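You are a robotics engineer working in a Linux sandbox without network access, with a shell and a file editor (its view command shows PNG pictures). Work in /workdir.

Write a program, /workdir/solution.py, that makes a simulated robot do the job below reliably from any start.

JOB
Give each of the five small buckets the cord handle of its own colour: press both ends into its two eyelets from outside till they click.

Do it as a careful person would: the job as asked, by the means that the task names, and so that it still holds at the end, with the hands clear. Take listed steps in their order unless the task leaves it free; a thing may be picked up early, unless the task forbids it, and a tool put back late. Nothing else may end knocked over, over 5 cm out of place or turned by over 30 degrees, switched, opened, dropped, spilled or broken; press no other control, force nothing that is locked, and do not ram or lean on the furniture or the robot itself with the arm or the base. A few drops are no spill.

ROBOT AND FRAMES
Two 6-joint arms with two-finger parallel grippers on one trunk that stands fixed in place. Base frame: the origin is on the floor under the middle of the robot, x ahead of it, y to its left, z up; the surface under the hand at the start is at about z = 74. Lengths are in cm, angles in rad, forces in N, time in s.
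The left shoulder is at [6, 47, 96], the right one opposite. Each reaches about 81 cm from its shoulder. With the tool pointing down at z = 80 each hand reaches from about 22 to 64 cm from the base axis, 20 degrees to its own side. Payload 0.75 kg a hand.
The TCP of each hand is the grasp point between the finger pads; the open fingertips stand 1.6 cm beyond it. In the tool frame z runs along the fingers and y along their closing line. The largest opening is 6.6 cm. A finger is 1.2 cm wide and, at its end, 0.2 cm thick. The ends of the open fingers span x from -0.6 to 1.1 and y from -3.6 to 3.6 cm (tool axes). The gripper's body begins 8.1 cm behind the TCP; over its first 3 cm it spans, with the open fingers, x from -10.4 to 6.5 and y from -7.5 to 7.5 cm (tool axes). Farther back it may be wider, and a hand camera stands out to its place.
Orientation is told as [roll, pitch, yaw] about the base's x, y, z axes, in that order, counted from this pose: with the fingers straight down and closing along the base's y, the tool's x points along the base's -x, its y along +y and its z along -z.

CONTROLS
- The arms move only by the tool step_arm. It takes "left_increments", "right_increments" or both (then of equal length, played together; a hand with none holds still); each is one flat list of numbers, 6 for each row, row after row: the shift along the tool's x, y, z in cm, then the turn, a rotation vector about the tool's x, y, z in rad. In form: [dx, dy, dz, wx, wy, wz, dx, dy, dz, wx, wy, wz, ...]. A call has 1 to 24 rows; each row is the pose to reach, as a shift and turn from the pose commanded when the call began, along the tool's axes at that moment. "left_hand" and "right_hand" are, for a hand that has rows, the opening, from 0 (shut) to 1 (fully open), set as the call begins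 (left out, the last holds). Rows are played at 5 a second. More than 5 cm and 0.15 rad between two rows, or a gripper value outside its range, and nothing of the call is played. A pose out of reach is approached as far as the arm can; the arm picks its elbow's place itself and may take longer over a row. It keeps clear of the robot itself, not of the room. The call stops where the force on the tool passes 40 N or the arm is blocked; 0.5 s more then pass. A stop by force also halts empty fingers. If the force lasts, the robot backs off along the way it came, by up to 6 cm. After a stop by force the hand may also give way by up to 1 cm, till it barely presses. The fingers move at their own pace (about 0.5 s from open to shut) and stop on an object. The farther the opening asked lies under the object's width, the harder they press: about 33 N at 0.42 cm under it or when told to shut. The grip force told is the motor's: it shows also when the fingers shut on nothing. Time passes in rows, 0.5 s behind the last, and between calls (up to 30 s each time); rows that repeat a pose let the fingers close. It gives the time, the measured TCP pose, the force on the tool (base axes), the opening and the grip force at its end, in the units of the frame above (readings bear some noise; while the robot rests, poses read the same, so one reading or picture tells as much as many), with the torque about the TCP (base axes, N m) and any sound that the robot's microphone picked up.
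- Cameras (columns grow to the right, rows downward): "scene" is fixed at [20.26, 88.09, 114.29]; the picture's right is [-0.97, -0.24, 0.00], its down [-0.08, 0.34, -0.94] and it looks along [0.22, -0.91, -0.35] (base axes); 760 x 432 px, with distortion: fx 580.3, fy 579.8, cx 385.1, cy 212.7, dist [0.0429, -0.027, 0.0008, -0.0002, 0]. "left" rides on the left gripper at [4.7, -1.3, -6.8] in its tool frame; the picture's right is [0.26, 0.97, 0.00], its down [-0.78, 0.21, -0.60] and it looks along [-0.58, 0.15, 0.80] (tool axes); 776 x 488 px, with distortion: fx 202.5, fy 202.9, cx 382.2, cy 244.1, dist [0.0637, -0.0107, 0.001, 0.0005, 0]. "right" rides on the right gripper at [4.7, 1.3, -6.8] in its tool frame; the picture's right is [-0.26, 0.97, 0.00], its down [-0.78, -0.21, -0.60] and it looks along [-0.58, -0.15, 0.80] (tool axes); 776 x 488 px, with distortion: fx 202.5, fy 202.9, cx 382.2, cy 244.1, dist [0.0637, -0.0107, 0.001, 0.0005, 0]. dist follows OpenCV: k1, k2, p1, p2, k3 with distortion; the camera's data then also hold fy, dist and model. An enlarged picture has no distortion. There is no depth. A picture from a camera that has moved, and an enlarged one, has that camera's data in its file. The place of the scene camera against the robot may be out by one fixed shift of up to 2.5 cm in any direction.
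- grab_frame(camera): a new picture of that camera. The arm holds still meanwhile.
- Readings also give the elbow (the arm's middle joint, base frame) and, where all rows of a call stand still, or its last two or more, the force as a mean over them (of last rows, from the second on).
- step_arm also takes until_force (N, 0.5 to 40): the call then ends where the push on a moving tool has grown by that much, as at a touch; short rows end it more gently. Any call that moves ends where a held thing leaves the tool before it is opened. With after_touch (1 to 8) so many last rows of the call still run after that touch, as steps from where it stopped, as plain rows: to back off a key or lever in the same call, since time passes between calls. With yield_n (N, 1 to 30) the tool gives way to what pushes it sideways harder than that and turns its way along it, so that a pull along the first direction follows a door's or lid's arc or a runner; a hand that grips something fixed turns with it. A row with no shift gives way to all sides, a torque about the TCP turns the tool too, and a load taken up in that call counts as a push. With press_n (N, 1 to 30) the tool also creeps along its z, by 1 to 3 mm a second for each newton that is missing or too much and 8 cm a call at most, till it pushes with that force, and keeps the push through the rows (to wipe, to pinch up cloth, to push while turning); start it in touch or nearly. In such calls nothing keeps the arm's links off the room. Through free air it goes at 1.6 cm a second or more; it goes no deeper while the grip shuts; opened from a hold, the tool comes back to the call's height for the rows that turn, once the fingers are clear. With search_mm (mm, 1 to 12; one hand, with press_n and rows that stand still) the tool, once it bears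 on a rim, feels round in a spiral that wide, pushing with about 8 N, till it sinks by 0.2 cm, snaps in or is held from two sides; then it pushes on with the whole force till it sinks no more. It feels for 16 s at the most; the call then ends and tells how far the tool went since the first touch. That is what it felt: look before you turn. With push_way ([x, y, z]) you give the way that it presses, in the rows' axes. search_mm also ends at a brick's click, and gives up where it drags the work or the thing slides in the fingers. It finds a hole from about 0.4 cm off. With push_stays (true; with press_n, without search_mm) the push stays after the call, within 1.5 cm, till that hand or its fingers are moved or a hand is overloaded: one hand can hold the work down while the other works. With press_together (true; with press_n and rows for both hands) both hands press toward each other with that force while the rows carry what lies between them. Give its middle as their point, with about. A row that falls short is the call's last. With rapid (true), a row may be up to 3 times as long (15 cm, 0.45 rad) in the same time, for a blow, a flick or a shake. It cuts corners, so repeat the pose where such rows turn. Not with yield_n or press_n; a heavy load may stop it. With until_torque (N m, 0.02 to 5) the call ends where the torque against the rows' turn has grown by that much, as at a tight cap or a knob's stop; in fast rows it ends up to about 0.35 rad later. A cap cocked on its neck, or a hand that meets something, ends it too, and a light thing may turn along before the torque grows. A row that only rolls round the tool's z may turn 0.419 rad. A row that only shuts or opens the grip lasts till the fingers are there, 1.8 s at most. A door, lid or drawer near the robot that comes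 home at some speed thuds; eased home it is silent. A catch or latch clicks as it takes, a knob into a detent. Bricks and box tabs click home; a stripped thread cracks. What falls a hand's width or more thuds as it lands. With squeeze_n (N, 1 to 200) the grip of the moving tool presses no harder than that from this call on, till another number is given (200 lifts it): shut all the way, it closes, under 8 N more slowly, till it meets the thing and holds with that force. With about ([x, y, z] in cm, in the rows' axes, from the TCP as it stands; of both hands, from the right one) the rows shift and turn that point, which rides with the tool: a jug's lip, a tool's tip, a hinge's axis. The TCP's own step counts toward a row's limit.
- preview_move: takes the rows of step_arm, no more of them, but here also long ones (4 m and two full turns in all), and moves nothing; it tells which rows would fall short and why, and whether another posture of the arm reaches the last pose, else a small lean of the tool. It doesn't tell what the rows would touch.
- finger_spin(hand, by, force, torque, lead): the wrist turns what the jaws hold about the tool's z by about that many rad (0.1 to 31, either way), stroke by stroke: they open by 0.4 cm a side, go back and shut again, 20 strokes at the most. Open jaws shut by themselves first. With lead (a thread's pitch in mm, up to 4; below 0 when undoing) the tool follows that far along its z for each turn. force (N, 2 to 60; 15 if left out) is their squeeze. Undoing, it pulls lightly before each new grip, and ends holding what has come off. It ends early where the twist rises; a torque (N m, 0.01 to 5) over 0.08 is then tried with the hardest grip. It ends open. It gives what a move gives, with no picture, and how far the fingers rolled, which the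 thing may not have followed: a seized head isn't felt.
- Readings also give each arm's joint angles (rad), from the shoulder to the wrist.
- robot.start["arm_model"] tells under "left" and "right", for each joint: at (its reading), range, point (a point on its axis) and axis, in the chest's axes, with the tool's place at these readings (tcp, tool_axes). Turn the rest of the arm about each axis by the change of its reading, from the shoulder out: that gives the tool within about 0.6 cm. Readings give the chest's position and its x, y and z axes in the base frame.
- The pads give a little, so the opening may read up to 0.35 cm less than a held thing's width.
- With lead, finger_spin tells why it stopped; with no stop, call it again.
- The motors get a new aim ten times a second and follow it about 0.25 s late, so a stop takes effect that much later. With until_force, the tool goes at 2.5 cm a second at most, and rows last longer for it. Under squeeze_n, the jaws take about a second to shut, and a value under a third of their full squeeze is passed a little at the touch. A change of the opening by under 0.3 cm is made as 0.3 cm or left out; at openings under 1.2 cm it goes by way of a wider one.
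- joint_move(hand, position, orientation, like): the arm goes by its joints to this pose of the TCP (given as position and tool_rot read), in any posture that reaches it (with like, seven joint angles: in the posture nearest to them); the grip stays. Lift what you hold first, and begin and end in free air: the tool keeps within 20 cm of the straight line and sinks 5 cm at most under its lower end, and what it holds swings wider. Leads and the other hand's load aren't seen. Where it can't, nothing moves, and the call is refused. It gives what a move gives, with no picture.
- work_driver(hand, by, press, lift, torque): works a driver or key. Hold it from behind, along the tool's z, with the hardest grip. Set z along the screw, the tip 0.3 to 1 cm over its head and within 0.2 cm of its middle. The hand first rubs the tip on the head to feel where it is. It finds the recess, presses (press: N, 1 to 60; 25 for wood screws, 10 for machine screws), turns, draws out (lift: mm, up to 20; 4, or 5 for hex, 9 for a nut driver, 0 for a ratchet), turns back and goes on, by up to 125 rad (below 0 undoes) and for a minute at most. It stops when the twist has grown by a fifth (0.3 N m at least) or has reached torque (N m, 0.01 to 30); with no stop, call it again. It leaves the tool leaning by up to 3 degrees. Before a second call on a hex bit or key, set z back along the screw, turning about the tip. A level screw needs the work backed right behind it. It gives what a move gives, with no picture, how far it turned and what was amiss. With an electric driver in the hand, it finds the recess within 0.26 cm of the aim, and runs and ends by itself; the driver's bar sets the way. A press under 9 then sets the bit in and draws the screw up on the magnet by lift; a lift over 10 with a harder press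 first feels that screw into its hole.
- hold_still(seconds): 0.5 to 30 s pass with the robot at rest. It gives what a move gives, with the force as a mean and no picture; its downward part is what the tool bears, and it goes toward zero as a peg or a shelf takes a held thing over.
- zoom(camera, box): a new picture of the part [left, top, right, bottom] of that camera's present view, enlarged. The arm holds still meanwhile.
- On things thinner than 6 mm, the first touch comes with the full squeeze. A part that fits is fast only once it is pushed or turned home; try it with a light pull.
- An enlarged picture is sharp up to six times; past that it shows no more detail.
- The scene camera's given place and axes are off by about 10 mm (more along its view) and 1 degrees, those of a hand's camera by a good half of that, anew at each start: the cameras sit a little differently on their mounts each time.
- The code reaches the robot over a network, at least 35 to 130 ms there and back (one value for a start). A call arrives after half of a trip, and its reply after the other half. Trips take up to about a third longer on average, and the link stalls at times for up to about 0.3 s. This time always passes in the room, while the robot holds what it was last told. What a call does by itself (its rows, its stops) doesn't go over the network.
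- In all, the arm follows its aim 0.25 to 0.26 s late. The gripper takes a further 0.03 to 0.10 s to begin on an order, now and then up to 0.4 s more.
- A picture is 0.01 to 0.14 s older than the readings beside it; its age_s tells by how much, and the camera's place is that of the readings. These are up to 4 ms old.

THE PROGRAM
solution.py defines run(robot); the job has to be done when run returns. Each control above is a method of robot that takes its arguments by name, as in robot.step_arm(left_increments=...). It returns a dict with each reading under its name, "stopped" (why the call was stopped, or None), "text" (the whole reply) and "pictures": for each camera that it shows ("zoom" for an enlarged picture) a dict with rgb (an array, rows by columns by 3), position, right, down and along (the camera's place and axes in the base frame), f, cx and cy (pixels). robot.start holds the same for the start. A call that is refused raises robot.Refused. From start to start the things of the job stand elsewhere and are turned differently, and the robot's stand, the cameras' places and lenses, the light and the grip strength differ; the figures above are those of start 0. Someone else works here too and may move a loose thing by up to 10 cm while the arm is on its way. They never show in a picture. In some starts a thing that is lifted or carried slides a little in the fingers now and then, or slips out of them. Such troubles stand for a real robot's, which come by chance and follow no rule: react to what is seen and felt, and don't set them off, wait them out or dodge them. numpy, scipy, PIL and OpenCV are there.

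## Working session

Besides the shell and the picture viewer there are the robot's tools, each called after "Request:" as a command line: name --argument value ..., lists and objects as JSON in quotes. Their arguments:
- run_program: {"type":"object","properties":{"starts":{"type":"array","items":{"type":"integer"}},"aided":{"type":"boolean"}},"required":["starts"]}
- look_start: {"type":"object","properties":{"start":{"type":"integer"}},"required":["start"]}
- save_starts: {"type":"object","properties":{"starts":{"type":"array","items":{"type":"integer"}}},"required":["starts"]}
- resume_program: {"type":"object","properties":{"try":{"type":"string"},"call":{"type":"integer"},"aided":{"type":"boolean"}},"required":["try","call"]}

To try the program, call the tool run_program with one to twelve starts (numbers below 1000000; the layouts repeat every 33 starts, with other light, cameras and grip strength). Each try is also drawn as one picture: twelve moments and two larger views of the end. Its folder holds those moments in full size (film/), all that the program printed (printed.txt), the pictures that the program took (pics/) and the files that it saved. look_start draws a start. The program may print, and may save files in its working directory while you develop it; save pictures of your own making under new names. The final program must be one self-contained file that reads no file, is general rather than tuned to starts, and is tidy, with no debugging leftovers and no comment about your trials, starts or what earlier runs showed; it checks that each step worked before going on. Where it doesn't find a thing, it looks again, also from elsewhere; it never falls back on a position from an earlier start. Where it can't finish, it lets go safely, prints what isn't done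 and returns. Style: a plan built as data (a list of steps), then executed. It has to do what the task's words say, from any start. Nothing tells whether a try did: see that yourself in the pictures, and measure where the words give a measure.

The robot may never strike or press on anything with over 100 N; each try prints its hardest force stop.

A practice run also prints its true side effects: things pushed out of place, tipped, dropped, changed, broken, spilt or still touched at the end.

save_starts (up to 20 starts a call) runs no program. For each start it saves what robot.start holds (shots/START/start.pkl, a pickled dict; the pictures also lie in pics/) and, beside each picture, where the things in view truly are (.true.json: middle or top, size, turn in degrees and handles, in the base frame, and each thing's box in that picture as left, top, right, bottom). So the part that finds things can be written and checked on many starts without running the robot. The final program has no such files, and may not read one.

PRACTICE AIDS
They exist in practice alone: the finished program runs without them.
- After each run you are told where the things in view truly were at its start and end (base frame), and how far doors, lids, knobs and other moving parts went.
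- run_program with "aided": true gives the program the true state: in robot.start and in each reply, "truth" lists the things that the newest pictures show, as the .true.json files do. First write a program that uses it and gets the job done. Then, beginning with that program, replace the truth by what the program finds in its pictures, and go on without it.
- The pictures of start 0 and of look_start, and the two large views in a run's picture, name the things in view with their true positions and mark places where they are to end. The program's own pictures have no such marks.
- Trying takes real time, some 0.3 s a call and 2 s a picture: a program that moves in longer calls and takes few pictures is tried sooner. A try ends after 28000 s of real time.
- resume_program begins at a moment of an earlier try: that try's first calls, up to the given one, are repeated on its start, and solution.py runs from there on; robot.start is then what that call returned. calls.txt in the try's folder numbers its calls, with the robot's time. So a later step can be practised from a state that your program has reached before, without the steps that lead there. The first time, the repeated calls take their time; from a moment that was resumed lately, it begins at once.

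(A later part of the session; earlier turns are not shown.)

View /workdir/dev/m.jpg

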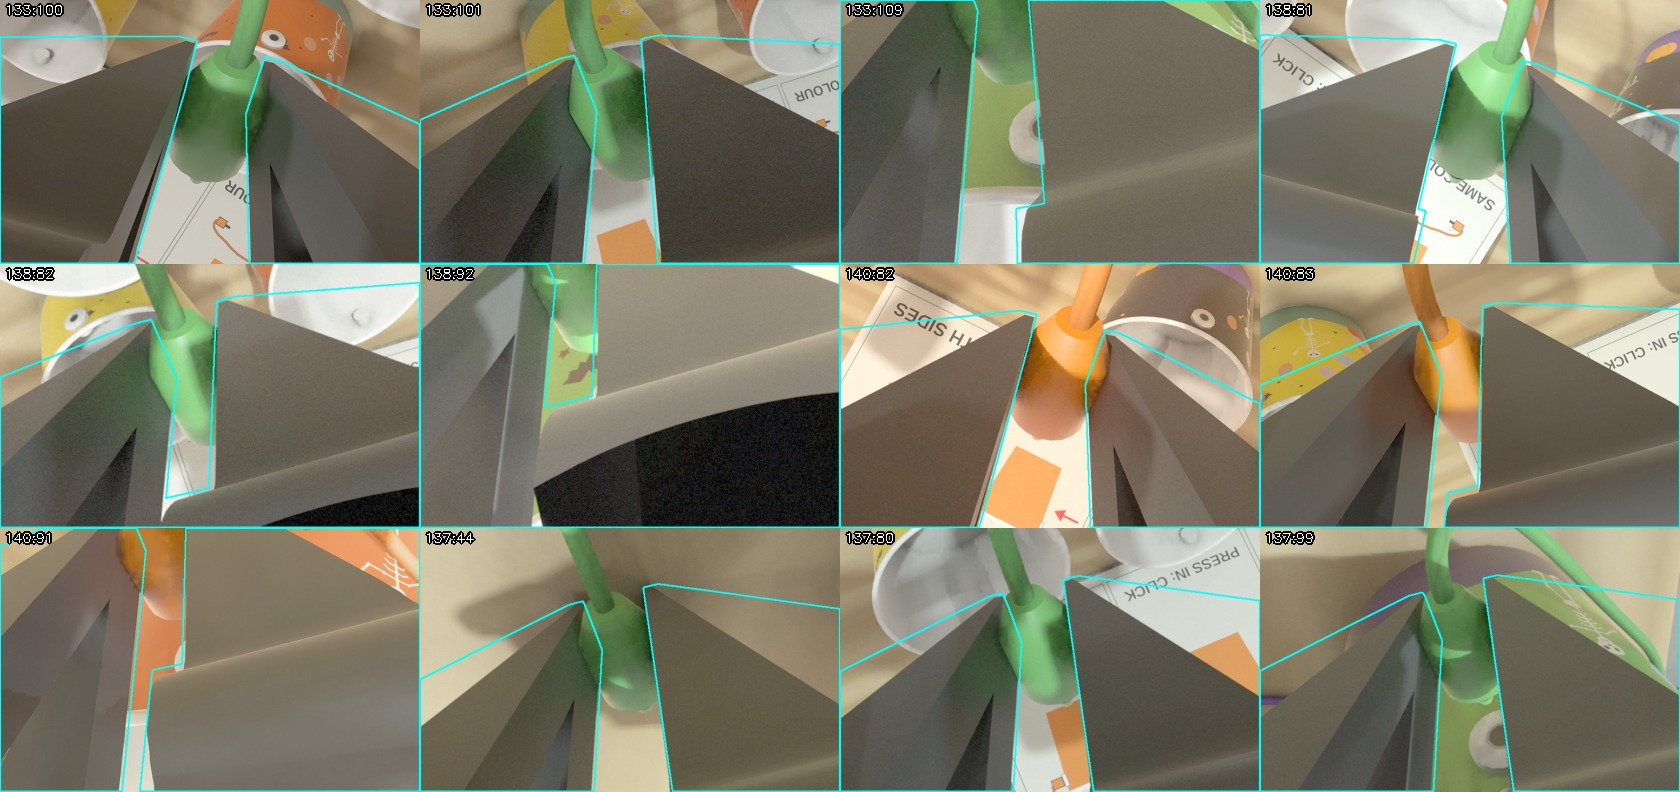

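```bash
cd /workdir; ls; ls dev; wc -l src/*.py; cat dev/mk.sh; cat dev/harness.py; cat dev/e9.py
```

```text
dev
pics
runs
shots
solution.py
src
start0
_e.py
_res.py
base.py
crop.py
e1.py
e10.py
e11.py
e12.py
e13.py
e2.py
e3.py
e4.py
e5.py
e6.py
e7.py
e8.py
e9.py
ed.py
ent.pkl
ent.py
ent2.py
ents.py
entset.py
err.pkl
harness.py
jl.py
lg.sh
lib.py
m.jpg
mk.sh
mm.pkl
mont.py
pic.py
plugset.py
res.py
s.jpg
sc.py
show.py
t1.py
t10.py
t11.py
t12.py
t13.py
t14.py
t15.py
t16.py
t17.py
t18.py
t19.py
t2.py
t20.py
t21.py
t22.py
t23.py
t24.py
t25.py
t3.py
t30.py
t31.py
t32.py
t33.py
t34.py
t35.py
t36.py
t37.py
t38.py
t4.py
t5.py
t6.py
t7.py
t8.py
t9.py
tile.py
   45 src/a_head.py
  295 src/b_arm.py
   79 src/c_view.py
  363 src/d_see.py
  182 src/e_survey.py
  187 src/f_plan.py
  593 src/g_job.py
 1744 total
#!/bin/bash
cd /workdir; cat src/*.py dev/harness.py "$@" > solution.py; python3 -c "import ast;ast.parse(open('/workdir/solution.py').read())"

# ---- development harness (not part of the final program) ----
import pickle as _pk, os as _os, traceback as _tb, time as _tm
np.set_printoptions(suppress=True, linewidth=200, precision=3)
_log = []
_logf = [None]; _base = [0]
def note(*a):
    if _logf[0] is None: _logf[0] = open('log.txt', 'w')
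    print(f'[{len(_log) + _base[0]}]', ' '.join(map(str, a)).replace('array', '').replace('np.float64', ''), file=_logf[0], flush=True)
class _Spy:
    def __init__(s, robot):
        s._r = robot; s.start = robot.start; s.Refused = robot.Refused
    def __getattr__(s, name):
        f = getattr(s._r, name)
        def call(**k):
            r = f(**k)
            e = {a: b for a, b in r.items() if a != 'pictures'}
            e['call'] = name; e['args'] = k
            for c, p in r.get('pictures', {}).items():
                e['pic'] = {a: b for a, b in p.items() if a != 'rgb'}
                e['npic'] = sum('pic' in x for x in _log)
            _log.append(e)
            return r
        return call
def run(robot):
    try:
        _main(_Spy(robot))
    except Exception:
        note(_tb.format_exc()); print(_tb.format_exc()[-600:])
    finally:
        _pk.dump(dict(start={a: b for a, b in robot.start.items() if a != 'pictures'}, log=_log, base=_base[0]), open('log.pkl', 'wb'))
class _P(_pk.Pickler):
    def persistent_id(s, o):
        if isinstance(o, _Spy): return 'robot'
        if isinstance(o, type) and globals().get(o.__name__) is o and o.__module__ == Rig.__module__: return o.__name__
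def checkpoint(scene, name, plan=None):
    if plan: scene.plan = [(f.__name__, b) for f, b in plan]
    rig = scene.rig; rig.reading = {k: v for k, v in rig.reading.items() if k != 'pictures'}
    for a in rig.arms: a.lens.rgb = a.lens.hidden = None
    _P(open(f'{len(_log) + _base[0]}_{name}.state', 'wb')).dump(scene); note('STATE', name, 'cpu', round(_tm.process_time()), 't', rig.reading['time_s'])
def load_state(robot, path):
    class U(_pk.Unpickler):
        def persistent_load(s, i): return robot if i == 'robot' else globals()[i]
    _base[0] = int(_os.path.basename(path).split('_')[0])
    return U(open(path, 'rb')).load()
def _main(robot):
    cv2.setNumThreads(1)
    if '_STATE' in globals():
        scene=load_state(robot,_STATE); plan=[(globals()[f],b) for f,b in scene.plan][:globals().get('_N',999)]
    else:
        scene=Scene(Rig(robot)); scene.survey(); plan=make_plan(scene)
    execute(scene,plan); wind_up(scene); note('END',[(b.colour,b.seated,b.troubles) for b in scene.buckets]); checkpoint(scene,'end')
```

```bash
cd /workdir; cat src/a_head.py src/b_arm.py src/c_view.py
```

```text
from contextlib import suppress
from functools import cached_property
from itertools import product

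import cv2
import numpy as np
from scipy import ndimage
from scipy.cluster.hierarchy import fcluster, linkage
from scipy.optimize import least_squares, linear_sum_assignment
from scipy.spatial.distance import cdist
from scipy.spatial.transform import Rotation

UP = np.array([0.0, 0.0, 1.0])
FINGERS_DOWN = np.diag([-1.0, 1.0, -1.0])


def unit(v):
    v = np.asarray(v, float)
    return v / np.maximum(np.linalg.norm(v, axis=-1, keepdims=True), 1e-9)


def turn(rotvec):
    return cv2.Rodrigues(np.asarray(rotvec, float))[0]


def turn_of(matrix):
    return Rotation.from_matrix(matrix).as_rotvec()


def wrap(angle):
    return (angle + np.pi) % (2 * np.pi) - np.pi


def heading(angle):
    return np.array([np.cos(angle), np.sin(angle), 0.0])


def bearing(v):
    return float(np.arctan2(v[1], v[0]))


def facing(yaw, pitch=0.0, roll=0.0):
    """Tool axes with the camera looking along yaw; pitch swings the fingertips that way."""
    return turn([0, 0, yaw]) @ turn([roll, 0, 0]) @ turn([0, -pitch, 0]) @ FINGERS_DOWN



CLEAR_Z, HANGING_Z = 93.0, 121.0
PARKED = (30, 42, 102), 0.0, 0.0, 0.0
WAITING = (35, 38, 125), np.pi / 2, -0.2, -0.8


class Trouble(Exception):
    """A step did not work out."""


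class Arm:
    """One arm with its hand camera. Poses are true ones: the readings, corrected by `bias`."""

    JOINTS = [0, 1, 3, 4, 5, 6]
    WITHOUT_SHOULDER, WITHOUT_WRIST = [1, 0, 1, 1, 1, 1], [1, 1, 1, 0, 0, 0]
    WIDE = 6.6
    GIVE = np.array([6.6, 3.0, 2.8, 12.8, 6.1, 15.0]) / 1e5
    SAG = np.array([0.0, 3.6, 1.1, 10.0, 6.5, 0.0]) / 1e4

    def __init__(self, rig, side):
        self.rig, self.side = rig, side
        self.sign = 1 if side == "left" else -1
        model = rig.reading["arm_model"][side]
        at, points = np.array(model["at"])[self.JOINTS], np.array(model["point"])[self.JOINTS]
        links = np.diff(np.vstack([points[[1, 2, 4]], model["tcp"]]), axis=0)
        self.limits = np.array(model["range"])[self.JOINTS]
        self.shoulder = points[1] + rig.reading["chest position"]
        self.lengths = np.linalg.norm(links, axis=1)
        self.crook = np.arctan2(links[0] @ heading(-self.sign * at[0]), links[0, 2]) - at[1]
        self.limits[[2, 4], 0] = self.crook + 0.2, 0.15
        self.bias = np.zeros(6)
        self.lag, self.trim, self.adrift = np.zeros((2, 6)), np.zeros(6), []
        self.aim = self.chain(self.joints + self.lead(self.joints, 0) * [0, 0.8, 0, 0, 0, 0])[:2]
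        picture, (place, rot) = rig.reading["pictures"][side], self.told
        self.mount = (rot.T @ (picture["position"] - place),
                      turn(turn_of(rot.T @ np.array([picture[name] for name in ("right", "down", "along")]).T)))
        self.lens = View(picture, *self.mount)
        self.wood, self.plug, self.load, self.other = None, None, None, None

    def read(self, name):
        return np.array(self.rig.reading[f"{self.side}_{name}"], float)

    @property
    def width(self):
        return float(self.read("grip_width"))

    @property
    def told(self):
        return self.read("position"), Rotation.from_euler("xyz", self.read("tool_rot")).as_matrix() @ FINGERS_DOWN

    @property
    def joints(self):
        coarse = self.read("joint angles")[self.JOINTS]
        fine = self.inverse(*self.told)
        return coarse if fine is None else fine

    @property
    def pose(self):
        return self.pose_at(self.joints)

    def pose_at(self, joints):
        return self.chain(joints + self.bias)[:2]

    def chain(self, joints):
        """Place and axes of the tool, and a point on each joint's axis with that axis."""
        spin = -self.sign * UP
        waist = turn(spin * joints[0])
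        forearm = waist @ turn([0, joints[1] + joints[2], 0]) @ turn(spin * joints[3])
        rot = forearm @ turn([0, joints[4], 0]) @ turn(spin * joints[5])
        elbow = self.shoulder + waist @ turn([0, joints[1] + self.crook, 0])[:, 2] * self.lengths[0]
        wrist = elbow + forearm[:, 2] * self.lengths[1]
        return (wrist + rot[:, 2] * self.lengths[2], rot, np.array([self.shoulder, self.shoulder, elbow, wrist, wrist, wrist]),
                np.array([spin, waist[:, 1], waist[:, 1], forearm @ spin, forearm[:, 1], rot @ spin]))

    def inverse(self, place, rot):
        upper, lower, hand = self.lengths
        wrist = place - hand * rot[:, 2] - self.shoulder
        span = np.linalg.norm(wrist)
        if not 12 < span < upper + lower:
            return None
        slope = np.arccos(wrist[2] / span)
        first = slope - np.arccos((upper ** 2 + span ** 2 - lower ** 2) / (2 * upper * span)) - self.crook
        second = slope + np.arccos((lower ** 2 + span ** 2 - upper ** 2) / (2 * lower * span))
        rest = turn([0, -second, 0]) @ turn([0, 0, -bearing(wrist)]) @ rot
        return np.array([-self.sign * bearing(wrist), first, second - first, -self.sign * bearing(rest[:, 2]),
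                         np.arccos(np.clip(rest[2, 2], -1, 1)), -self.sign * np.arctan2(rest[2, 1], -rest[2, 0])])

    def posture(self, place, rot):
        """The joint readings that bring the tool to a pose, or None where it is out of reach."""
        joints = self.inverse(np.asarray(place, float), rot)
        return joints - self.bias if joints is not None and self.allows(joints - self.bias) else None

    def allows(self, joints):
        return joints is not None and ((joints > self.limits[:, 0] + 0.04) & (joints < self.limits[:, 1] - 0.04)).all()

    def strain(self, place, rot):
        """How ill a pose suits fine work: the arm stretched out, the wrist straight or a joint near its end."""
        joints = self.posture(place, rot)
        if joints is None:
            return np.inf
        return float(np.sum(np.maximum([(1.25 - joints[2]) / 0.22, (0.65 - joints[4]) / 0.13, (abs(joints[5]) - 2.5) / 0.15], 0) ** 2))

    def jacobian(self, joints, point):
        place, rot, points, axes = self.chain(joints + self.bias)
        return np.vstack([np.cross(axes, place + rot @ point - points).T, axes.T])

    def shifted(self, joints, point, shift, using):
        """Joint readings that shift a point of the tool by means of some joints, turning it as little as these can."""
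        for _ in range(12):
            jac = self.jacobian(joints, point) * using
            joints = joints + np.linalg.solve(jac.T @ jac + 0.1 * np.eye(6), jac[:3].T @ shift / 12)
        return joints

    def lead(self, joints, sense):
        """How far the order must lie ahead of each joint, for its load and its friction; sense is the way it turns, -1 to 1."""
        levers = self.jacobian(joints, [0, 0, -12])[2]
        friction = np.array([3, 2 - 0.4 * levers[1], 8, 2, 4.5, 3]) / 1000
        return self.SAG * levers + self.lag[0] + (friction + self.lag[1]) * sense

    def learn(self, order, short, sense):
        """Takes in how far the joints fell short in free air. After a stop, that tells where the order really stands."""
        if self.adrift:
            self.aim = self.chain(order - self.adrift.pop() * short)[:2]
        else:
            self.lag += 0.06 * np.clip(short, -0.008, 0.008) * [np.abs(sense), sense]

    def route(self, order, count):
        """Poses on the way to some joint angles: a straight line where the arm can follow one, the tool turning as the joints would."""
        start = self.inverse(*self.aim)
        start = self.joints if start is None else start
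        parts = np.arange(1, count + 1) / count
        arc = [self.chain(start + part * (order - start))[:2] for part in parts]
        for part in (0.2, 0.4, 0.6, 0.8):
            between = start + part * (order - start)
            joints = self.inverse(self.aim[0] + part * (arc[-1][0] - self.aim[0]), self.chain(between)[1])
            if not self.allows(joints) or np.abs(joints - between).max() > 0.8:
                return arc
        return [(self.aim[0] + part * (arc[-1][0] - self.aim[0]), rot) for part, (_, rot) in zip(parts, arc)]

    def rows_needed(self, order, pace):
        poses = [self.aim] + self.route(order, 12)
        steps = [max(np.linalg.norm(b[0] - a[0]) / pace, np.linalg.norm(turn_of(a[1].T @ b[1])) / 0.13) for a, b in zip(poses, poses[1:])]
        return max(1, int(np.ceil(12 * max(steps))))

    def go(self, place, rot, opening=None, **options):
        self.rig.go({self: (place, rot)}, opening, **options)

    def raised(self, level):
        """Joint readings with the hand straight above its place, keeping its turn where the arm can."""
        place, rot = self.pose
        goal = self.posture([*place[:2], level], rot)
        if goal is None or goal[2] < 0.6:
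            return self.shifted(self.joints, np.zeros(3), (level - place[2]) * UP, self.WITHOUT_WRIST)
        return goal

    def rise(self, level, **options):
        if self.pose[0][2] < level - 1:
            self.rig.drive({self: self.raised(level)}, **options)

    def travel(self, place, rot, opening=None):
        """Goes to a pose by a way that passes over the buckets."""
        self.rise(CLEAR_Z)
        if place[2] < CLEAR_Z - 1:
            self.go([*place[:2], CLEAR_Z], rot, opening)
        self.go(place, rot, opening)

    def park(self):
        place, rot = self.mirrored(WAITING if self.plug else PARKED)
        if np.linalg.norm(self.pose[0] - place) > 3:
            self.rise(HANGING_Z if self.plug else CLEAR_Z, pace=2.5)
            self.go(place, rot, None if self.plug else self.WIDE, pace=3.0 if self.plug else 4.0)

    def mirrored(self, pose):
        """This arm's version of a pose that is given as the left hand's place, yaw, pitch and roll."""
        place, yaw, pitch, roll = pose
        return np.array(place, float) * [1, self.sign, 1], facing(yaw * self.sign, pitch, roll * self.sign)

    def grip(self, opening):
        self.rig.play({self: [self.aim] * 4}, opening)

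    def unload(self):
        """Lifts the hand just enough that it does not bear on the table."""
        push = self.read("contact_force")[2]
        if push > 5:
            self.rig.play({self: [(self.aim[0] + 0.02 * (push - 2) * UP, self.aim[1])] * 2})

    def at(self, point):
        place, rot = self.pose
        return place + rot @ point

    def view(self, picture, joints=None):
        return self.view_from(picture, *(self.pose if joints is None else self.pose_at(joints)))

    def view_from(self, picture, place, rot, fingers=(-1, 1)):
        view = View(picture, place + rot @ self.mount[0], rot @ self.mount[1], self.wood)
        for side, hull in product(fingers, FINGER_HULLS):
            view.hide(place + (hull + [0, self.width / 2, 0]) * [1, side, 1] @ rot.T)
        return view

    def picture(self):
        return self.rig.robot.grab_frame(camera=self.side)["pictures"][self.side]

    def enlarged(self, point, span):
        """An enlarged picture that is about `span` cm high at a point."""
        place, rot = self.pose
        self.lens.place, self.lens.axes = place + rot @ self.mount[0], rot @ self.mount[1]
        depth, size = max((point - self.lens.place) @ self.lens.axes[:, 2], 3.0), self.lens.size
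        half = np.clip(span * self.lens.focal[0] / depth / size[1], 1 / 5.5, 0.9) * size / 2
        middle = np.clip(self.lens.pixels(point), half, size - half)
        box = [int(round(v)) for v in np.r_[middle - half, middle + half]]
        return self.rig.robot.zoom(camera=self.side, box=box)["pictures"]["zoom"]

    def peer(self, point, span):
        return self.view(self.enlarged(point, span))


class Rig:
    """Both arms. Its moves take a dict from arm to goal, and play the arms together."""

    def __init__(self, robot):
        self.robot, self.reading, self.heard = robot, robot.start, ""
        self.arms = self.left, self.right = Arm(self, "left"), Arm(self, "right")
        self.left.other, self.right.other = self.right, self.left

    def free_arms(self):
        return [arm for arm in self.arms if not arm.plug]

    def holders(self):
        return [arm for arm in self.arms if arm.plug]

    def loose_holders(self):
        return [arm for arm in self.holders() if not arm.plug.seated]

    def take(self, reply):
        self.reading = reply
        self.heard += " " + str(reply.get("heard") or "")
        if reply.get("heard"): note("HEARD", reply["heard"])

    def wait(self, seconds):
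        self.take(self.robot.hold_still(seconds=seconds))

    def play(self, routes, opening=None):
        for first in range(0, max(len(poses) for poses in routes.values()), 24):
            orders = {}
            for arm, poses in routes.items():
                place, rot = arm.aim
                rows = [np.r_[rot.T @ (p - place), turn_of(rot.T @ r)] for p, r in poses[first:first + 24]]
                orders[f"{arm.side}_increments"] = np.ravel(rows).tolist()
                if opening is not None:
                    orders[f"{arm.side}_hand"] = opening / arm.WIDE
            self.take(self.robot.step_arm(**orders))
            for arm, poses in routes.items():
                arm.aim = poses[first:first + 24][-1]
            if self.reading["stopped"]:
                for arm in self.arms:
                    arm.aim, arm.adrift = arm.told, [0.3, 0.5, 1.0]
                raise Trouble(f"a move was stopped: {self.reading['stopped']}")
            if "out of reach" in self.reading["text"]: note("REACH", [l for l in self.reading["text"].split("\n") if "out of reach" in l])

    def drive(self, goals, opening=None, pace=4.0, least=3):
        """Goes to the given joint readings, leading each joint by the lag that it has shown."""
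        senses = {arm: np.tanh((goal - arm.joints) / 0.003) for arm, goal in goals.items()}
        orders = {arm: goal + arm.lead(goal, senses[arm]) for arm, goal in goals.items()}
        count = max(least, *(arm.rows_needed(order, pace) for arm, order in orders.items()))
        self.play({arm: arm.route(order, count) for arm, order in orders.items()}, opening)
        for arm, goal in goals.items():
            arm.trim = np.zeros(6)
            if np.linalg.norm(arm.read("contact_force")) < 8:
                arm.learn(orders[arm], goal - arm.joints, senses[arm])
            note("  to", arm.side, arm.pose_at(goal)[0].round(1), "err", (arm.pose[0] - arm.pose_at(goal)[0]).round(2), "F", arm.read("contact_force"), "w", arm.width)

    def go(self, poses, opening=None, **options):
        goals = {arm: arm.posture(*pose) for arm, pose in poses.items()}
        for arm, goal in goals.items():
            if goal is None:
                raise Trouble(f"the {arm.side} hand cannot reach {np.round(poses[arm][0], 1)}")
        self.drive(goals, opening, **options)

    def ease(self, orders, rows=3):
        """A small move. The wrists roll slightly to and fro meanwhile, which makes the joints follow closely."""
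        routes = {}
        for arm, order in orders.items():
            start = arm.inverse(*arm.aim)
            poses = [arm.chain(start + min(1, row / rows) * (order - start))[:2] for row in range(1, rows + 3)]
            routes[arm] = [(place, rot @ turn([0, 0, 0.03 * (-1) ** row])) for row, (place, rot) in enumerate(poses[:-1])] + poses[-1:]
        self.play(routes)

    def nudge(self, targets, rows=3):
        """Brings a point of each tool to a near place, sparing the shoulder, whose friction is the largest."""
        goals = {arm: arm.shifted(arm.joints, point, place - arm.at(point), arm.WITHOUT_SHOULDER) for arm, (point, place) in targets.items()}
        self.ease({arm: goal + arm.trim + arm.lead(goal, 0.45 * np.tanh((goal - arm.joints) / 0.003)) for arm, goal in goals.items()}, rows)
        for arm, goal in goals.items():
            arm.trim += 0.7 * np.clip(goal - arm.joints, -0.012, 0.012)
            note("  to", arm.side, "nudge err", (arm.at(targets[arm][0]) - targets[arm][1]).round(2), "F", arm.read("contact_force"), "trim", (1000 * arm.trim).round())

class View:
    """A picture and the camera that took it."""

    def __init__(self, picture, place, axes, wood=None):
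        self.rgb = np.asarray(picture["rgb"], np.float32)
        self.place, self.axes, self.wood = place, axes, wood
        self.focal = np.array([picture["f"], picture.get("fy", picture["f"])], float)
        self.middle = np.array([picture["cx"], picture["cy"]], float) - 0.5
        self.dist = np.array(picture.get("dist", np.zeros(5)), float)
        self.size = np.array(self.rgb.shape[1::-1])
        self.hidden = np.zeros(self.rgb.shape[:2], np.float32)

    @cached_property
    def smooth(self):
        return blur(self.rgb, 0.7)

    @cached_property
    def white(self):
        return np.sqrt(np.minimum.reduce(cv2.split(self.smooth)))

    def match(self, colour):
        return likeness(self.smooth, self.wood, colour)

    def pixels(self, points):
        local = (np.asarray(points, float) - self.place) @ self.axes
        flat = local[..., :2] / np.maximum(local[..., 2:], 1e-3)
        if self.dist.any():
            k1, k2, p1, p2, _ = self.dist
            x, y = flat[..., 0], flat[..., 1]
            r2 = np.minimum(x * x + y * y, 5.0)
            gain = 1 + k1 * r2 + k2 * r2 * r2 + 2 * (p1 * np.clip(y, -3, 3) + p2 * np.clip(x, -3, 3))
            flat = np.stack([x * gain + p2 * r2, y * gain + p1 * r2], -1)
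        return flat * self.focal + self.middle

    def hide(self, corners):
        """Marks the pixels behind a convex body."""
        parts = np.linspace(0, 1, 9)[:, None, None, None]
        points = (corners * parts + corners[:, None] * (1 - parts)).reshape(-1, 3)
        points = points[unit(points - self.place) @ self.axes[:, 2] > 0.15]
        if len(points):
            cv2.fillConvexPoly(self.hidden, cv2.convexHull(self.pixels(points).round().astype(np.int32)), 1)

    def shows(self, pixels, border=2):
        return ((pixels > border) & (pixels < self.size - 1 - border)).all(-1)

    def clear(self, pixels):
        return self.shows(pixels) & (sample(self.hidden, pixels) < 0.01)


def sample(image, pixels):
    """Interpolated values of an image at an array of pixel places."""
    flat = np.clip(pixels, -1e4, 1e4).reshape(-1, 2).astype(np.float32)
    padded = np.resize(flat, (-(-len(flat) // 1024), 1024, 2))
    values = cv2.remap(image, padded, None, cv2.INTER_LINEAR, borderMode=cv2.BORDER_REPLICATE)
    return values.reshape((-1,) + image.shape[2:])[:len(flat)].reshape(pixels.shape[:-1] + image.shape[2:])


def blur(image, sigma):
    return cv2.GaussianBlur(image.astype(np.float32), (0, 0), sigma)


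def across(tangents):
    return unit(np.stack([tangents[..., 1], -tangents[..., 0]], -1))


def nearest_edges(image, pixels, normals, reach):
    """Where the image falls off most steeply along each outward normal, and how steeply."""
    steps = np.arange(-reach - 1.0, reach + 1.01, 0.5)
    values = sample(image, pixels[:, None] + normals[:, None] * steps[:, None])
    fall = values[:, :-4] - values[:, 4:]
    if fall.ndim == 3:
        fall = np.linalg.norm(fall, axis=2)
    steps = steps[2:-2]
    best = (fall * (1 - 0.4 * (steps / reach) ** 2)).argmax(1)
    strength = fall[np.arange(len(best)), best]
    peak = np.maximum(fall - 0.6 * strength[:, None], 1e-9) * (np.abs(steps - steps[best, None]) < 2.1)
    return pixels + normals * ((peak @ steps) / peak.sum(1))[:, None], strength
```

```bash
cd /workdir; cat src/d_see.py
```

```text
TABLE_Z = 74.0
RIM_HEIGHT, RIM_RADIUS, RIM_ROLL = 10.55, 6.06, 0.17
RIM_Z, FOOT_RADIUS = TABLE_Z + RIM_HEIGHT, 4.5
EYE_OUT, EYE_DROP, EYE_RADIUS, HOLE_RADIUS = 5.98, 1.32, 0.735, 0.28
PLUG_RADIUS, PIN_LENGTH = 0.63, 0.7
PLUG_BODY = [(0.0, 0.577), (-0.06, 0.627), (-1.4, 0.627), (-2.0, 0.34)]
PLUG_BARB = [(0.7, 0.098), (0.43, 0.225)]
PLUG_CORD = [(-2.0, 0.2), (-2.9, 0.2)]
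TINTS = {"green": (-0.7, 0.35), "yellow": (0.0, 0.8), "orange": (0.5, 0.4), "purple": (0.17, -0.95), "black": (-0.15, -0.33)}
GREY = np.array(TINTS["black"])
WALL_TINTS = [(-0.36, 0.38), (0.03, 0.5), (0.55, 0.22), (0.19, -0.68), (0.0, -0.15)]
FINGER_EDGE = np.array([[1.03, 1.32, -1.0], [0.505, 0.16, 1.6], [0.505, -0.005, 1.6], [-0.5, -0.005, 1.6], [-1.41, 0.247, -1.0]])
FINGER_HULLS = (np.array([[0.54, -0.02, 1.64], [-0.54, -0.02, 1.64], [0.54, 0.25, 1.64], [1.7, 2.6, -3.0], [1.9, 4.0, -3.2],
                          [2.1, 5.2, -4.4], [1.76, 0.66, -4.6], [-3.3, 0.75, -6.3], [-3.3, 5.2, -6.3]]),
                np.array([[2.28, 0.64, -4.55], [2.72, 0.89, -6.5], [2.28, 5.2, -4.5], [2.72, 7.5, -6.5],
                          [-3.3, 0.75, -6.3], [-3.3, 1.1, -10.0], [-3.3, 7.5, -10.0]]))


def finger_outline(view, width):
    """Pixels and outward normals along the edges of both open fingers; the view is in tool axes."""
    points, tangents = [], []
    for side in (-1, 1):
        corners = (FINGER_EDGE + [0, width / 2, 0]) * [1, side, 1]
        for a, b, count in zip(corners, corners[1:], (12, 1, 5, 12)):
            points.append(a + np.outer((np.arange(count) + 0.5) / count, b - a))
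            tangents.append(np.tile(side * unit(a - b), (count, 1)))
    points, tangents = np.vstack(points), np.vstack(tangents)
    pixels = view.pixels(points)
    return points, pixels, across(view.pixels(points + 0.01 * tangents) - pixels)


def fit_mount(pictures, place, axes, width):
    """The camera's true seat on the hand, from the fingers in some pictures of one field of view."""
    view = View(pictures[0], place, axes)
    images = [blur(picture["rgb"], 0.6) for picture in pictures]
    dark = -np.sqrt(np.mean([2 * image.max(2) - image.min(2) for image in images], 0) + 10)
    scale = view.focal[0] / 200
    points, _, normals = finger_outline(view, width)
    shifts = np.mgrid[-1.8:1.8:0.12, -1.8:1.8:0.12, -1.8:1.8:0.12].reshape(3, -1).T
    pixels, soft = view.pixels(points - shifts[:, None]), blur(dark, scale)
    score = np.minimum(sample(soft, pixels - 2 * scale * normals) - sample(soft, pixels + 2 * scale * normals), 3)
    guess = np.r_[shifts[score.mean(1).argmax()], 0, 0, 0]

    def outline(x):
        view.place, view.axes = place + x[:3], turn(x[3:]) @ axes
        return finger_outline(view, width)[1:]

    for reach in (5 * scale, 3 * scale, 2):
        pixels, normals = outline(guess)
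        edges = nearest_edges(dark, pixels, normals, reach)[0] + 0.4 * normals
        fit = least_squares(lambda x: np.r_[3 * ((outline(x)[0] - edges) * normals).sum(1), x[:3], 200 * x[3:]], guess, loss="soft_l1")
        guess = fit.x
    return place + guess[:3], turn(guess[3:]) @ axes


def tint(rgb):
    """Colour without brightness: log ratios of red to green and of green to blue."""
    logs = np.log(np.asarray(rgb, np.float32) + 12)
    return logs[..., :2] - logs[..., 1:]


def plan_grid(low, high, step, level):
    x, y = np.meshgrid(np.arange(low[0], high[0], step), np.arange(low[1], high[1], step), indexing="ij")
    return np.stack([x, y, np.full_like(x, level)], -1)


def circle(centre, radius, count=48):
    angles = np.arange(count) * 2 * np.pi / count
    outward = np.stack([np.cos(angles), np.sin(angles), 0 * angles], -1)
    return centre + radius * outward, outward


def find_rims(view, low=(20, -65), high=(75, 65)):
    """Middles of the white bucket mouths in a view from above, best first."""
    step = 0.2
    grid = plan_grid(np.array(low) - 7, np.array(high) + 7, step, TABLE_Z + RIM_HEIGHT)
    pixels = view.pixels(grid)
    seen = view.clear(pixels) & (unit(view.place - grid)[..., 2] > 0.3)
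    white = blur(sample(view.white, pixels), 1.0)
    grey = np.linalg.norm(tint(sample(view.rgb, pixels)) - view.wood - GREY, axis=-1) < 0.19
    slope = np.stack(np.gradient(white), -1) * ndimage.binary_erosion(seen, iterations=2)[..., None]
    slope *= ndimage.binary_dilation(grey, iterations=3)[..., None]
    steep = np.linalg.norm(slope, axis=-1)
    radii = RIM_RADIUS * np.array([0.88, 0.94, 1.0, 1.06, 1.12])
    votes = np.zeros((len(radii),) + white.shape, np.float32)
    for outward in circle(0, 1, 36)[1][:, :2]:
        fall = -slope @ outward
        edge = cv2.dilate((np.clip(fall / 0.25, 0, 1) * (fall > 0.9 * steep)).astype(np.float32), np.ones((3, 3)))
        for layer, radius in zip(votes, radii):
            layer += np.roll(edge, tuple(np.round(-outward * radius / step).astype(int)), (0, 1)) / 36
    inside = cv2.blur((grey & seen).astype(np.float32), (35, 35))
    best = blur(votes.max(0), 0.7) * (inside > 0.55)
    found = []
    while best.max() > 0.5:
        cell = np.unravel_index(best.argmax(), best.shape)
        found.append((grid[cell], radii[votes[:, cell[0], cell[1]].argmax()]))
        best[np.linalg.norm(grid - grid[cell], axis=-1) < 9] = 0
    return found


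def rim_outline(view, centre, rot, count=48):
    """Pixels and outward normals along the outside of a bucket's rolled rim."""
    ring, outward = circle(0, RIM_RADIUS - RIM_ROLL, count)
    points, tangents = centre + ring @ rot.T, np.cross(UP, outward) @ rot.T
    sideways = unit(np.cross(tangents, view.place - points))
    pixels = view.pixels(points + RIM_ROLL * sideways)
    return pixels, across(pixels - view.pixels(points + RIM_ROLL * sideways + 0.01 * tangents))


def fit_rim(view, centre, radius=RIM_RADIUS):
    """Middle and upward axis of a bucket's rim, and the share of its outline that was found."""
    start = view.place + (centre - view.place) * RIM_RADIUS / radius
    guess = np.zeros(5)
    scale = view.focal[0] / np.linalg.norm(start - view.place)

    def outline(x):
        return rim_outline(view, start + x[:3], turn([x[3], x[4], 0]))

    for reach in (0.7 * scale, 0.4 * scale, 0.25 * scale):
        pixels, normals = outline(guess)
        edges, strength = nearest_edges(view.white, pixels, normals, max(2, round(reach)))
        edges -= 0.3 * normals
        good = view.clear(edges + 2 * normals) & view.clear(edges - 2 * normals) & (strength > 0.6)
        fit = least_squares(lambda x: np.r_[2 * ((outline(x)[0] - edges) * normals).sum(1)[good], x[:3] * 0.5, x[3:] * 10],
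                            guess, loss="cauchy" if reach < 0.5 * scale else "soft_l1")
        guess = fit.x
    return start + guess[:3], turn([guess[3], guess[4], 0])[:, 2], np.sum(np.abs(fit.fun[:-5]) < 2) / len(edges)


def likeness(rgb, wood, colour):
    """How much each pixel looks like a cord of this colour, from 0 to 1."""
    (u, v), (a, b) = np.moveaxis(tint(rgb) - np.float32(wood), -1, 0), TINTS[colour]
    along = (a * u + b * v) / (a * a + b * b)
    cosine = along * np.sqrt((a * a + b * b) / (u * u + v * v + 1e-9))
    score = np.clip((along - 0.25) / 0.4, 0, 1) * np.clip((cosine - 0.82) / 0.1, 0, 1)
    if colour == "black":
        score *= np.clip((125 - rgb[..., 1]) / 30, 0, 1) * np.clip((1.9 - along) / 0.4, 0, 1) * np.clip(-u / 0.05, 0, 1)
    elif colour == "purple":
        score *= np.clip((along - 0.42) / 0.15, 0, 1)
    return score


def wall_colours(view, centre):
    """The share of a bucket's wall that is seen in each of the colours; the grey inside of another bucket does not count."""
    outward = np.tile(circle(0, 1)[1], (5, 1))
    drop = np.repeat(np.arange(2.0, 7.0), 48)[:, None]
    points = centre + outward * (RIM_RADIUS - 0.2 - 0.13 * drop) - drop * UP
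    pixels = view.pixels(points)
    seen = view.clear(pixels) & ((unit(view.place - points) * (outward - 0.13 * UP)).sum(1) > 0.15)
    nearest = cdist(tint(sample(view.smooth, pixels)) - view.wood, WALL_TINTS + [GREY]).argmin(1)
    return np.bincount(nearest[seen], minlength=6)[:5] / len(points)


def lathe(profile, count=32):
    """Points on a round solid about the x axis; the profile lists (x, radius)."""
    angles = np.arange(count) * 2 * np.pi / count
    return np.vstack([np.stack([np.full(count, x), r * np.cos(angles), r * np.sin(angles)], 1) for x, r in profile])


def silhouette(view, place, rot, solid, count):
    """Evenly spread points of a convex solid that lie on its outline, and their outward normals in the picture."""
    pixels = view.pixels(place + solid @ rot.T)
    hull = cv2.convexHull(pixels.astype(np.float32), returnPoints=False)[:, 0]
    hull = np.r_[hull, hull[0]]
    length = np.r_[0, np.cumsum(np.linalg.norm(np.diff(pixels[hull], axis=0), axis=1) + 1e-6)]
    marks = (np.arange(count) + 0.5) / count * length[-1]
    k = np.searchsorted(length, marks) - 1
    part = ((marks - length[k]) / (length[k + 1] - length[k]))[:, None]
    return solid[hull[k]] * (1 - part) + solid[hull[k + 1]] * part, across(pixels[hull[k + 1]] - pixels[hull[k]])


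def axes_along(direction, up=UP):
    x = unit(direction)
    y = unit(np.cross(up, x))
    return np.stack([x, y, np.cross(x, y)], 1)


def fit_solid(view, place, rot, edges_of, reaches, slack):
    """Moves a round solid till its outline lies on the picture's edges.

    edges_of(place, rot, reach) gives model points, normals, edge pixels and which of them count. slack is the
    expected error along the solid's x, y, z and about its y and z. Returns place, axes and the number of edges that fit.
    """
    guess, fitting = np.zeros(5), 0

    def pose(x):
        return place + rot @ x[:3], rot @ turn([0, x[3], x[4]])

    for reach in reaches:
        points, normals, edges, good = edges_of(*pose(guess), reach)

        def misfit(x):
            p, r = pose(x)
            errors = ((view.pixels(p + points @ r.T) - edges) * normals).sum(1)[good] / max(0.8, reach / 5)
            return np.r_[np.sign(errors) * np.sqrt(np.log1p(errors ** 2)), x / slack]

        fit = least_squares(misfit, guess, x_scale=slack, max_nfev=25)
        guess, fitting = fit.x, int(np.sum(np.abs(fit.fun[:-5]) < 1.3))
    return *pose(guess), fitting


def plug_score(view, match, places, rot):
    """How well a plug fits at each of these places of its front face; match is the likeness picture."""
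    middle = places.mean(0)
    rim, normals = silhouette(view, middle, rot, lathe(PLUG_BODY), 20)
    centre = np.array([-0.9, 0, 0])
    body = np.vstack([centre + (rim - centre) * 0.75, centre + (rim[::2] - centre) * 0.35])
    beside = np.linalg.norm(rim[:, 1:], axis=1) > 0.45
    around = (rim + unit(rim - centre) * 0.3)[beside]
    cord = np.array([[-2.3, 0, 0], [-2.6, 0, 0], [-2.9, 0, -0.1]])
    ahead = np.array([[1.4, 0, 0], [1.7, 0, 0], [2.0, 0, -0.1]])

    def mean(points, unseen):
        pixels = view.pixels(places[:, None] + points @ rot.T)
        return np.where(view.clear(pixels), sample(match, pixels), unseen).mean(1)

    return mean(body, 0.4) - mean(around, 0.3) + 0.15 * (mean(cord, 0.5) - mean(ahead, 0.3) - 1)


def find_plugs(view, match, low, high, level=TABLE_Z + PLUG_RADIUS):
    """Cord ends of one colour as (score, front face, axes), best first."""
    step = 0.1
    grid = plan_grid(low, high, step, level)
    pixels = view.pixels(grid)
    seen = view.clear(pixels) & (unit(view.place - grid)[..., 2] > 0.4)
    mask = ndimage.binary_closing((sample(match, pixels) > 0.45) & seen, iterations=2)
    depth = cv2.distanceTransform(mask.astype(np.uint8), cv2.DIST_L2, 5) * step
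    depth *= ndimage.maximum_filter(depth, 21) < 1.3
    depth = blur(depth, 2)
    offsets = np.mgrid[-0.6:0.61:0.15, -0.3:0.31:0.15, 0:1].reshape(3, -1).T + [0.8, 0, 0]
    found = []
    while depth.max() > 0.33 and len(found) < 12:
        spot = grid[np.unravel_index(depth.argmax(), depth.shape)]
        depth[np.abs(grid - spot).max(-1) < 1.3] = 0
        options = []
        for yaw in np.arange(24) * np.pi / 12:
            rot = turn([0, 0, yaw])
            scores = plug_score(view, match, spot + offsets @ rot.T, rot)
            options.append((float(scores.max()), spot + rot @ offsets[scores.argmax()], rot))
        found.append(max(options, key=lambda option: option[0]))
    return sorted((f for f in found if f[0] > 0.45), key=lambda f: -f[0])


def eyelet_score(view, places, rots):
    """How much the picture looks like a white washer with a dark hole at each pose (x points out of the bucket)."""
    def ring(radius, count):
        pixels = view.pixels(places[:, None] + np.einsum("...ij,kj->...ki", rots, lathe([(0, radius)], count)))
        return sample(view.white, pixels), view.clear(pixels)

    hole, hole_seen = ring(0.12, 16)
    (inner, _), (outer, seen) = ring(0.42, 16), ring(0.57, 16)
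    wall, wall_seen = ring(0.88, 16)
    face = np.minimum(inner, outer)
    over_hole = np.clip((face - hole) / (0.35 * face + 0.5), -1, 1) * (seen & hole_seen)
    over_wall = np.clip((face - wall) / (0.3 * face + 0.5), -1, 1) * (seen & wall_seen)
    return (0.55 * over_hole.mean(1) + 0.45 * over_wall.mean(1)) / (0.5 + 0.5 * (seen & wall_seen).mean(1))


def find_eyelet(view, centre, axis):
    """The best place for an eyelet on the side of a bucket that faces the camera: score, place, axes."""
    outward = circle(0, 1, 360)[1]
    outward = unit(outward - np.outer(outward @ axis, axis))
    places = centre + EYE_OUT * outward - EYE_DROP * axis
    shown = (unit(view.place - places) * outward).sum(1) > 0.2
    if not shown.any():
        return 0.0, None, None
    rots = np.stack([outward, np.cross(axis, outward), np.tile(axis, (360, 1))], 2)[shown]
    lifts = np.arange(-0.6, 0.61, 0.1)
    places, rots = (places[shown] + lifts[:, None, None] * axis).reshape(-1, 3), np.tile(rots, (len(lifts), 1, 1))
    scores = eyelet_score(view, places, rots)
    return float(scores.max()), places[scores.argmax()], rots[scores.argmax()]


def fit_eyelet(view, place, rot, search=2.0, slack=(0.6, 0.6, 0.6, 0.1, 0.2)):
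    """The exact pose of an eyelet that lies within `search` cm of a place, and the number of edges that fit."""
    sight = axes_along(place - view.place, view.axes[:, 1])
    span = np.arange(-search, search + 0.01, 0.08)
    places = place + np.stack(np.meshgrid([-slack[0], 0.0, slack[0]], span, span), -1).reshape(-1, 3) @ sight.T
    place = places[eyelet_score(view, places, rot).argmax()]
    white = view.white ** 2
    scale = view.focal[0] / np.linalg.norm(place - view.place)

    def edges_of(p, r, reach):
        rim, rim_normals = silhouette(view, p, r, lathe([(0, EYE_RADIUS)], 64), 48)
        hole, hole_normals = silhouette(view, p, r, lathe([(0.07, HOLE_RADIUS)]), 20)
        sharp = unit(rim @ r.T) @ unit(view.place - p) < 0.1
        points, normals = np.vstack([rim[sharp], hole]), np.vstack([rim_normals[sharp], -hole_normals])
        edges, strength = nearest_edges(white, view.pixels(p + points @ r.T), normals, reach)
        return points, normals, edges, (strength > 8) & view.clear(edges + 2 * normals) & view.clear(edges - 2 * normals)

    return fit_solid(view, place, rot, edges_of, (max(3, round(0.12 * scale)), max(3, round(0.06 * scale)), 3, 3), np.array(slack))


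def find_washer(view, place, rot, reach):
    """How far an eyelet lies from the place where a plug touches, and how surely, by what shows of it round the plug."""
    sideways, upward = np.meshgrid(np.arange(-reach, reach + 0.01, 0.04), np.arange(-0.6 * reach, 0.6 * reach + 0.01, 0.04))
    offsets = np.stack([0 * upward, sideways, upward], -1).reshape(-1, 1, 3)
    scores = 0
    for count, *rings in ((48, (0, 0.66), (-0.2, 0.85)), (24, (0.07, 0.36), (0.07, 0.2))):
        on, off = (view.pixels(place + (offsets + lathe([ring], count)) @ rot.T) for ring in rings)
        face = sample(view.white, on)
        scores += (np.clip((face - sample(view.white, off)) / (0.25 * face + 0.5), -1, 1) * view.clear(on) * view.clear(off)).sum(1)
    note("washer", np.average(offsets[:, 0, 1:], 0, np.maximum(scores - scores.max() + 1.5, 0)), scores.max())
    return np.linalg.norm(np.average(offsets[:, 0], 0, np.maximum(scores - scores.max() + 1.5, 0))), scores.max()


def edge_field(view, sigma):
    """Direction and sureness of the colour edges, as the cosine and sine of twice their angle."""
    down, right = np.gradient(blur(np.sqrt(view.rgb + 8), sigma), axis=(0, 1))
    xx, yy, xy = (right * right).sum(2), (down * down).sum(2), (right * down).sum(2)
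    return (np.dstack([yy - xx, -2 * xy]) / (xx + yy + 3 * np.median(xx + yy) + 0.03 / sigma ** 2)[..., None]).astype(np.float32)


def plug_outline(view, place, rot, held):
    """Short strokes along the edges that a plug shows, as their two ends in its own axes."""
    solids = (PLUG_BODY, 44), (PLUG_BARB, 14), (PLUG_BODY[-1:], 18) if held else (PLUG_CORD, 14)
    parts = [silhouette(view, place, rot, lathe(profile), count) for profile, count in solids]
    points, normals = (np.vstack(each) for each in zip(*parts))
    pixels = view.pixels(place + points @ rot.T)
    shown = (((pixels[:, None] - pixels[:44]) * normals[:44]).sum(2).max(1) > 2) | (np.arange(len(points)) < 44)
    if held:
        shown = (shown | (points[:, 0] < -1.9)) & ((np.abs(points[:, 1]) < 0.5) | ((place + points @ rot.T)[:, 0] > 0.5))
        shown &= sample(view.hidden, pixels) < 0.5
    else:
        shown &= points[:, 0] > PLUG_CORD[1][0] + 0.01
    strokes = 0.02 * across(normals) @ view.axes[:, :2].T @ rot
    return np.stack([points, points + strokes])[:, shown]


def fit_plug(view, place, rot, slack, colour=None):
    """Pose and score of a plug, by an evolving crowd of guesses.

    slack is the expected error along the plug's x, y, z and about its y and z. Without a colour it is the plug
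    between the fingers, and the view is in tool axes.
    """
    random, slack = np.random.default_rng(0), np.array(slack)
    scale = view.focal[0] / np.linalg.norm(place - view.place)
    match = colour and blur(view.match(colour) * (1 - view.hidden), 0.05 * scale)
    core = lathe([(-0.3, 0.35), (-0.8, 0.35), (-1.4, 0.35)], 4)

    def score(guesses, field, strokes):
        axes = (rot @ Rotation.from_rotvec(guesses[:, 2:] * [0, 1, 1]).as_matrix()).transpose(0, 2, 1)
        starts, ends, inside = (view.pixels(place + guesses[:, None, :3] @ rot.T + points @ axes) for points in (*strokes, core))
        (x, y), edges = np.moveaxis(unit(ends - starts), -1, 0), sample(field, starts)
        fit = (edges[..., 0] * (x * x - y * y) + edges[..., 1] * 2 * x * y).mean(1)
        if colour:
            fit += 0.8 * np.minimum(sample(match, inside).mean(1) - 0.5, 0)
        return fit - 0.012 * ((guesses / slack) ** 2).sum(1)

    crowd = np.vstack([np.zeros(5), random.normal(size=(int(4000 + 6000 * slack[0] * slack[1]), 5)) * slack * 1.3])
    for sigma, count in ((4.0, 300), (2.2, 200), (1.3, 60)):
        field = edge_field(view, sigma) * (1 - view.hidden[..., None])
        strokes = plug_outline(view, place + rot @ crowd[0, :3], rot @ turn([0, *crowd[0, 3:]]), held=not colour)
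        scores = score(crowd, field, strokes)
        crowd, scores = crowd[np.argsort(-scores)[:count]], -np.sort(-scores)[:count]
        for _ in range(20):
            steps = (random.permutation(crowd) - random.permutation(crowd)) * random.random((count, 1)) ** 2
            trials = crowd + steps + random.normal(size=crowd.shape) * 0.002 * sigma
            results = score(trials, field, strokes)
            crowd, scores = np.where((results > scores)[:, None], trials, crowd), np.maximum(results, scores)
        crowd = crowd[np.argsort(-scores)]
    return place + rot @ crowd[0, :3], rot @ turn([0, *crowd[0, 3:]]), float(scores.max())
```

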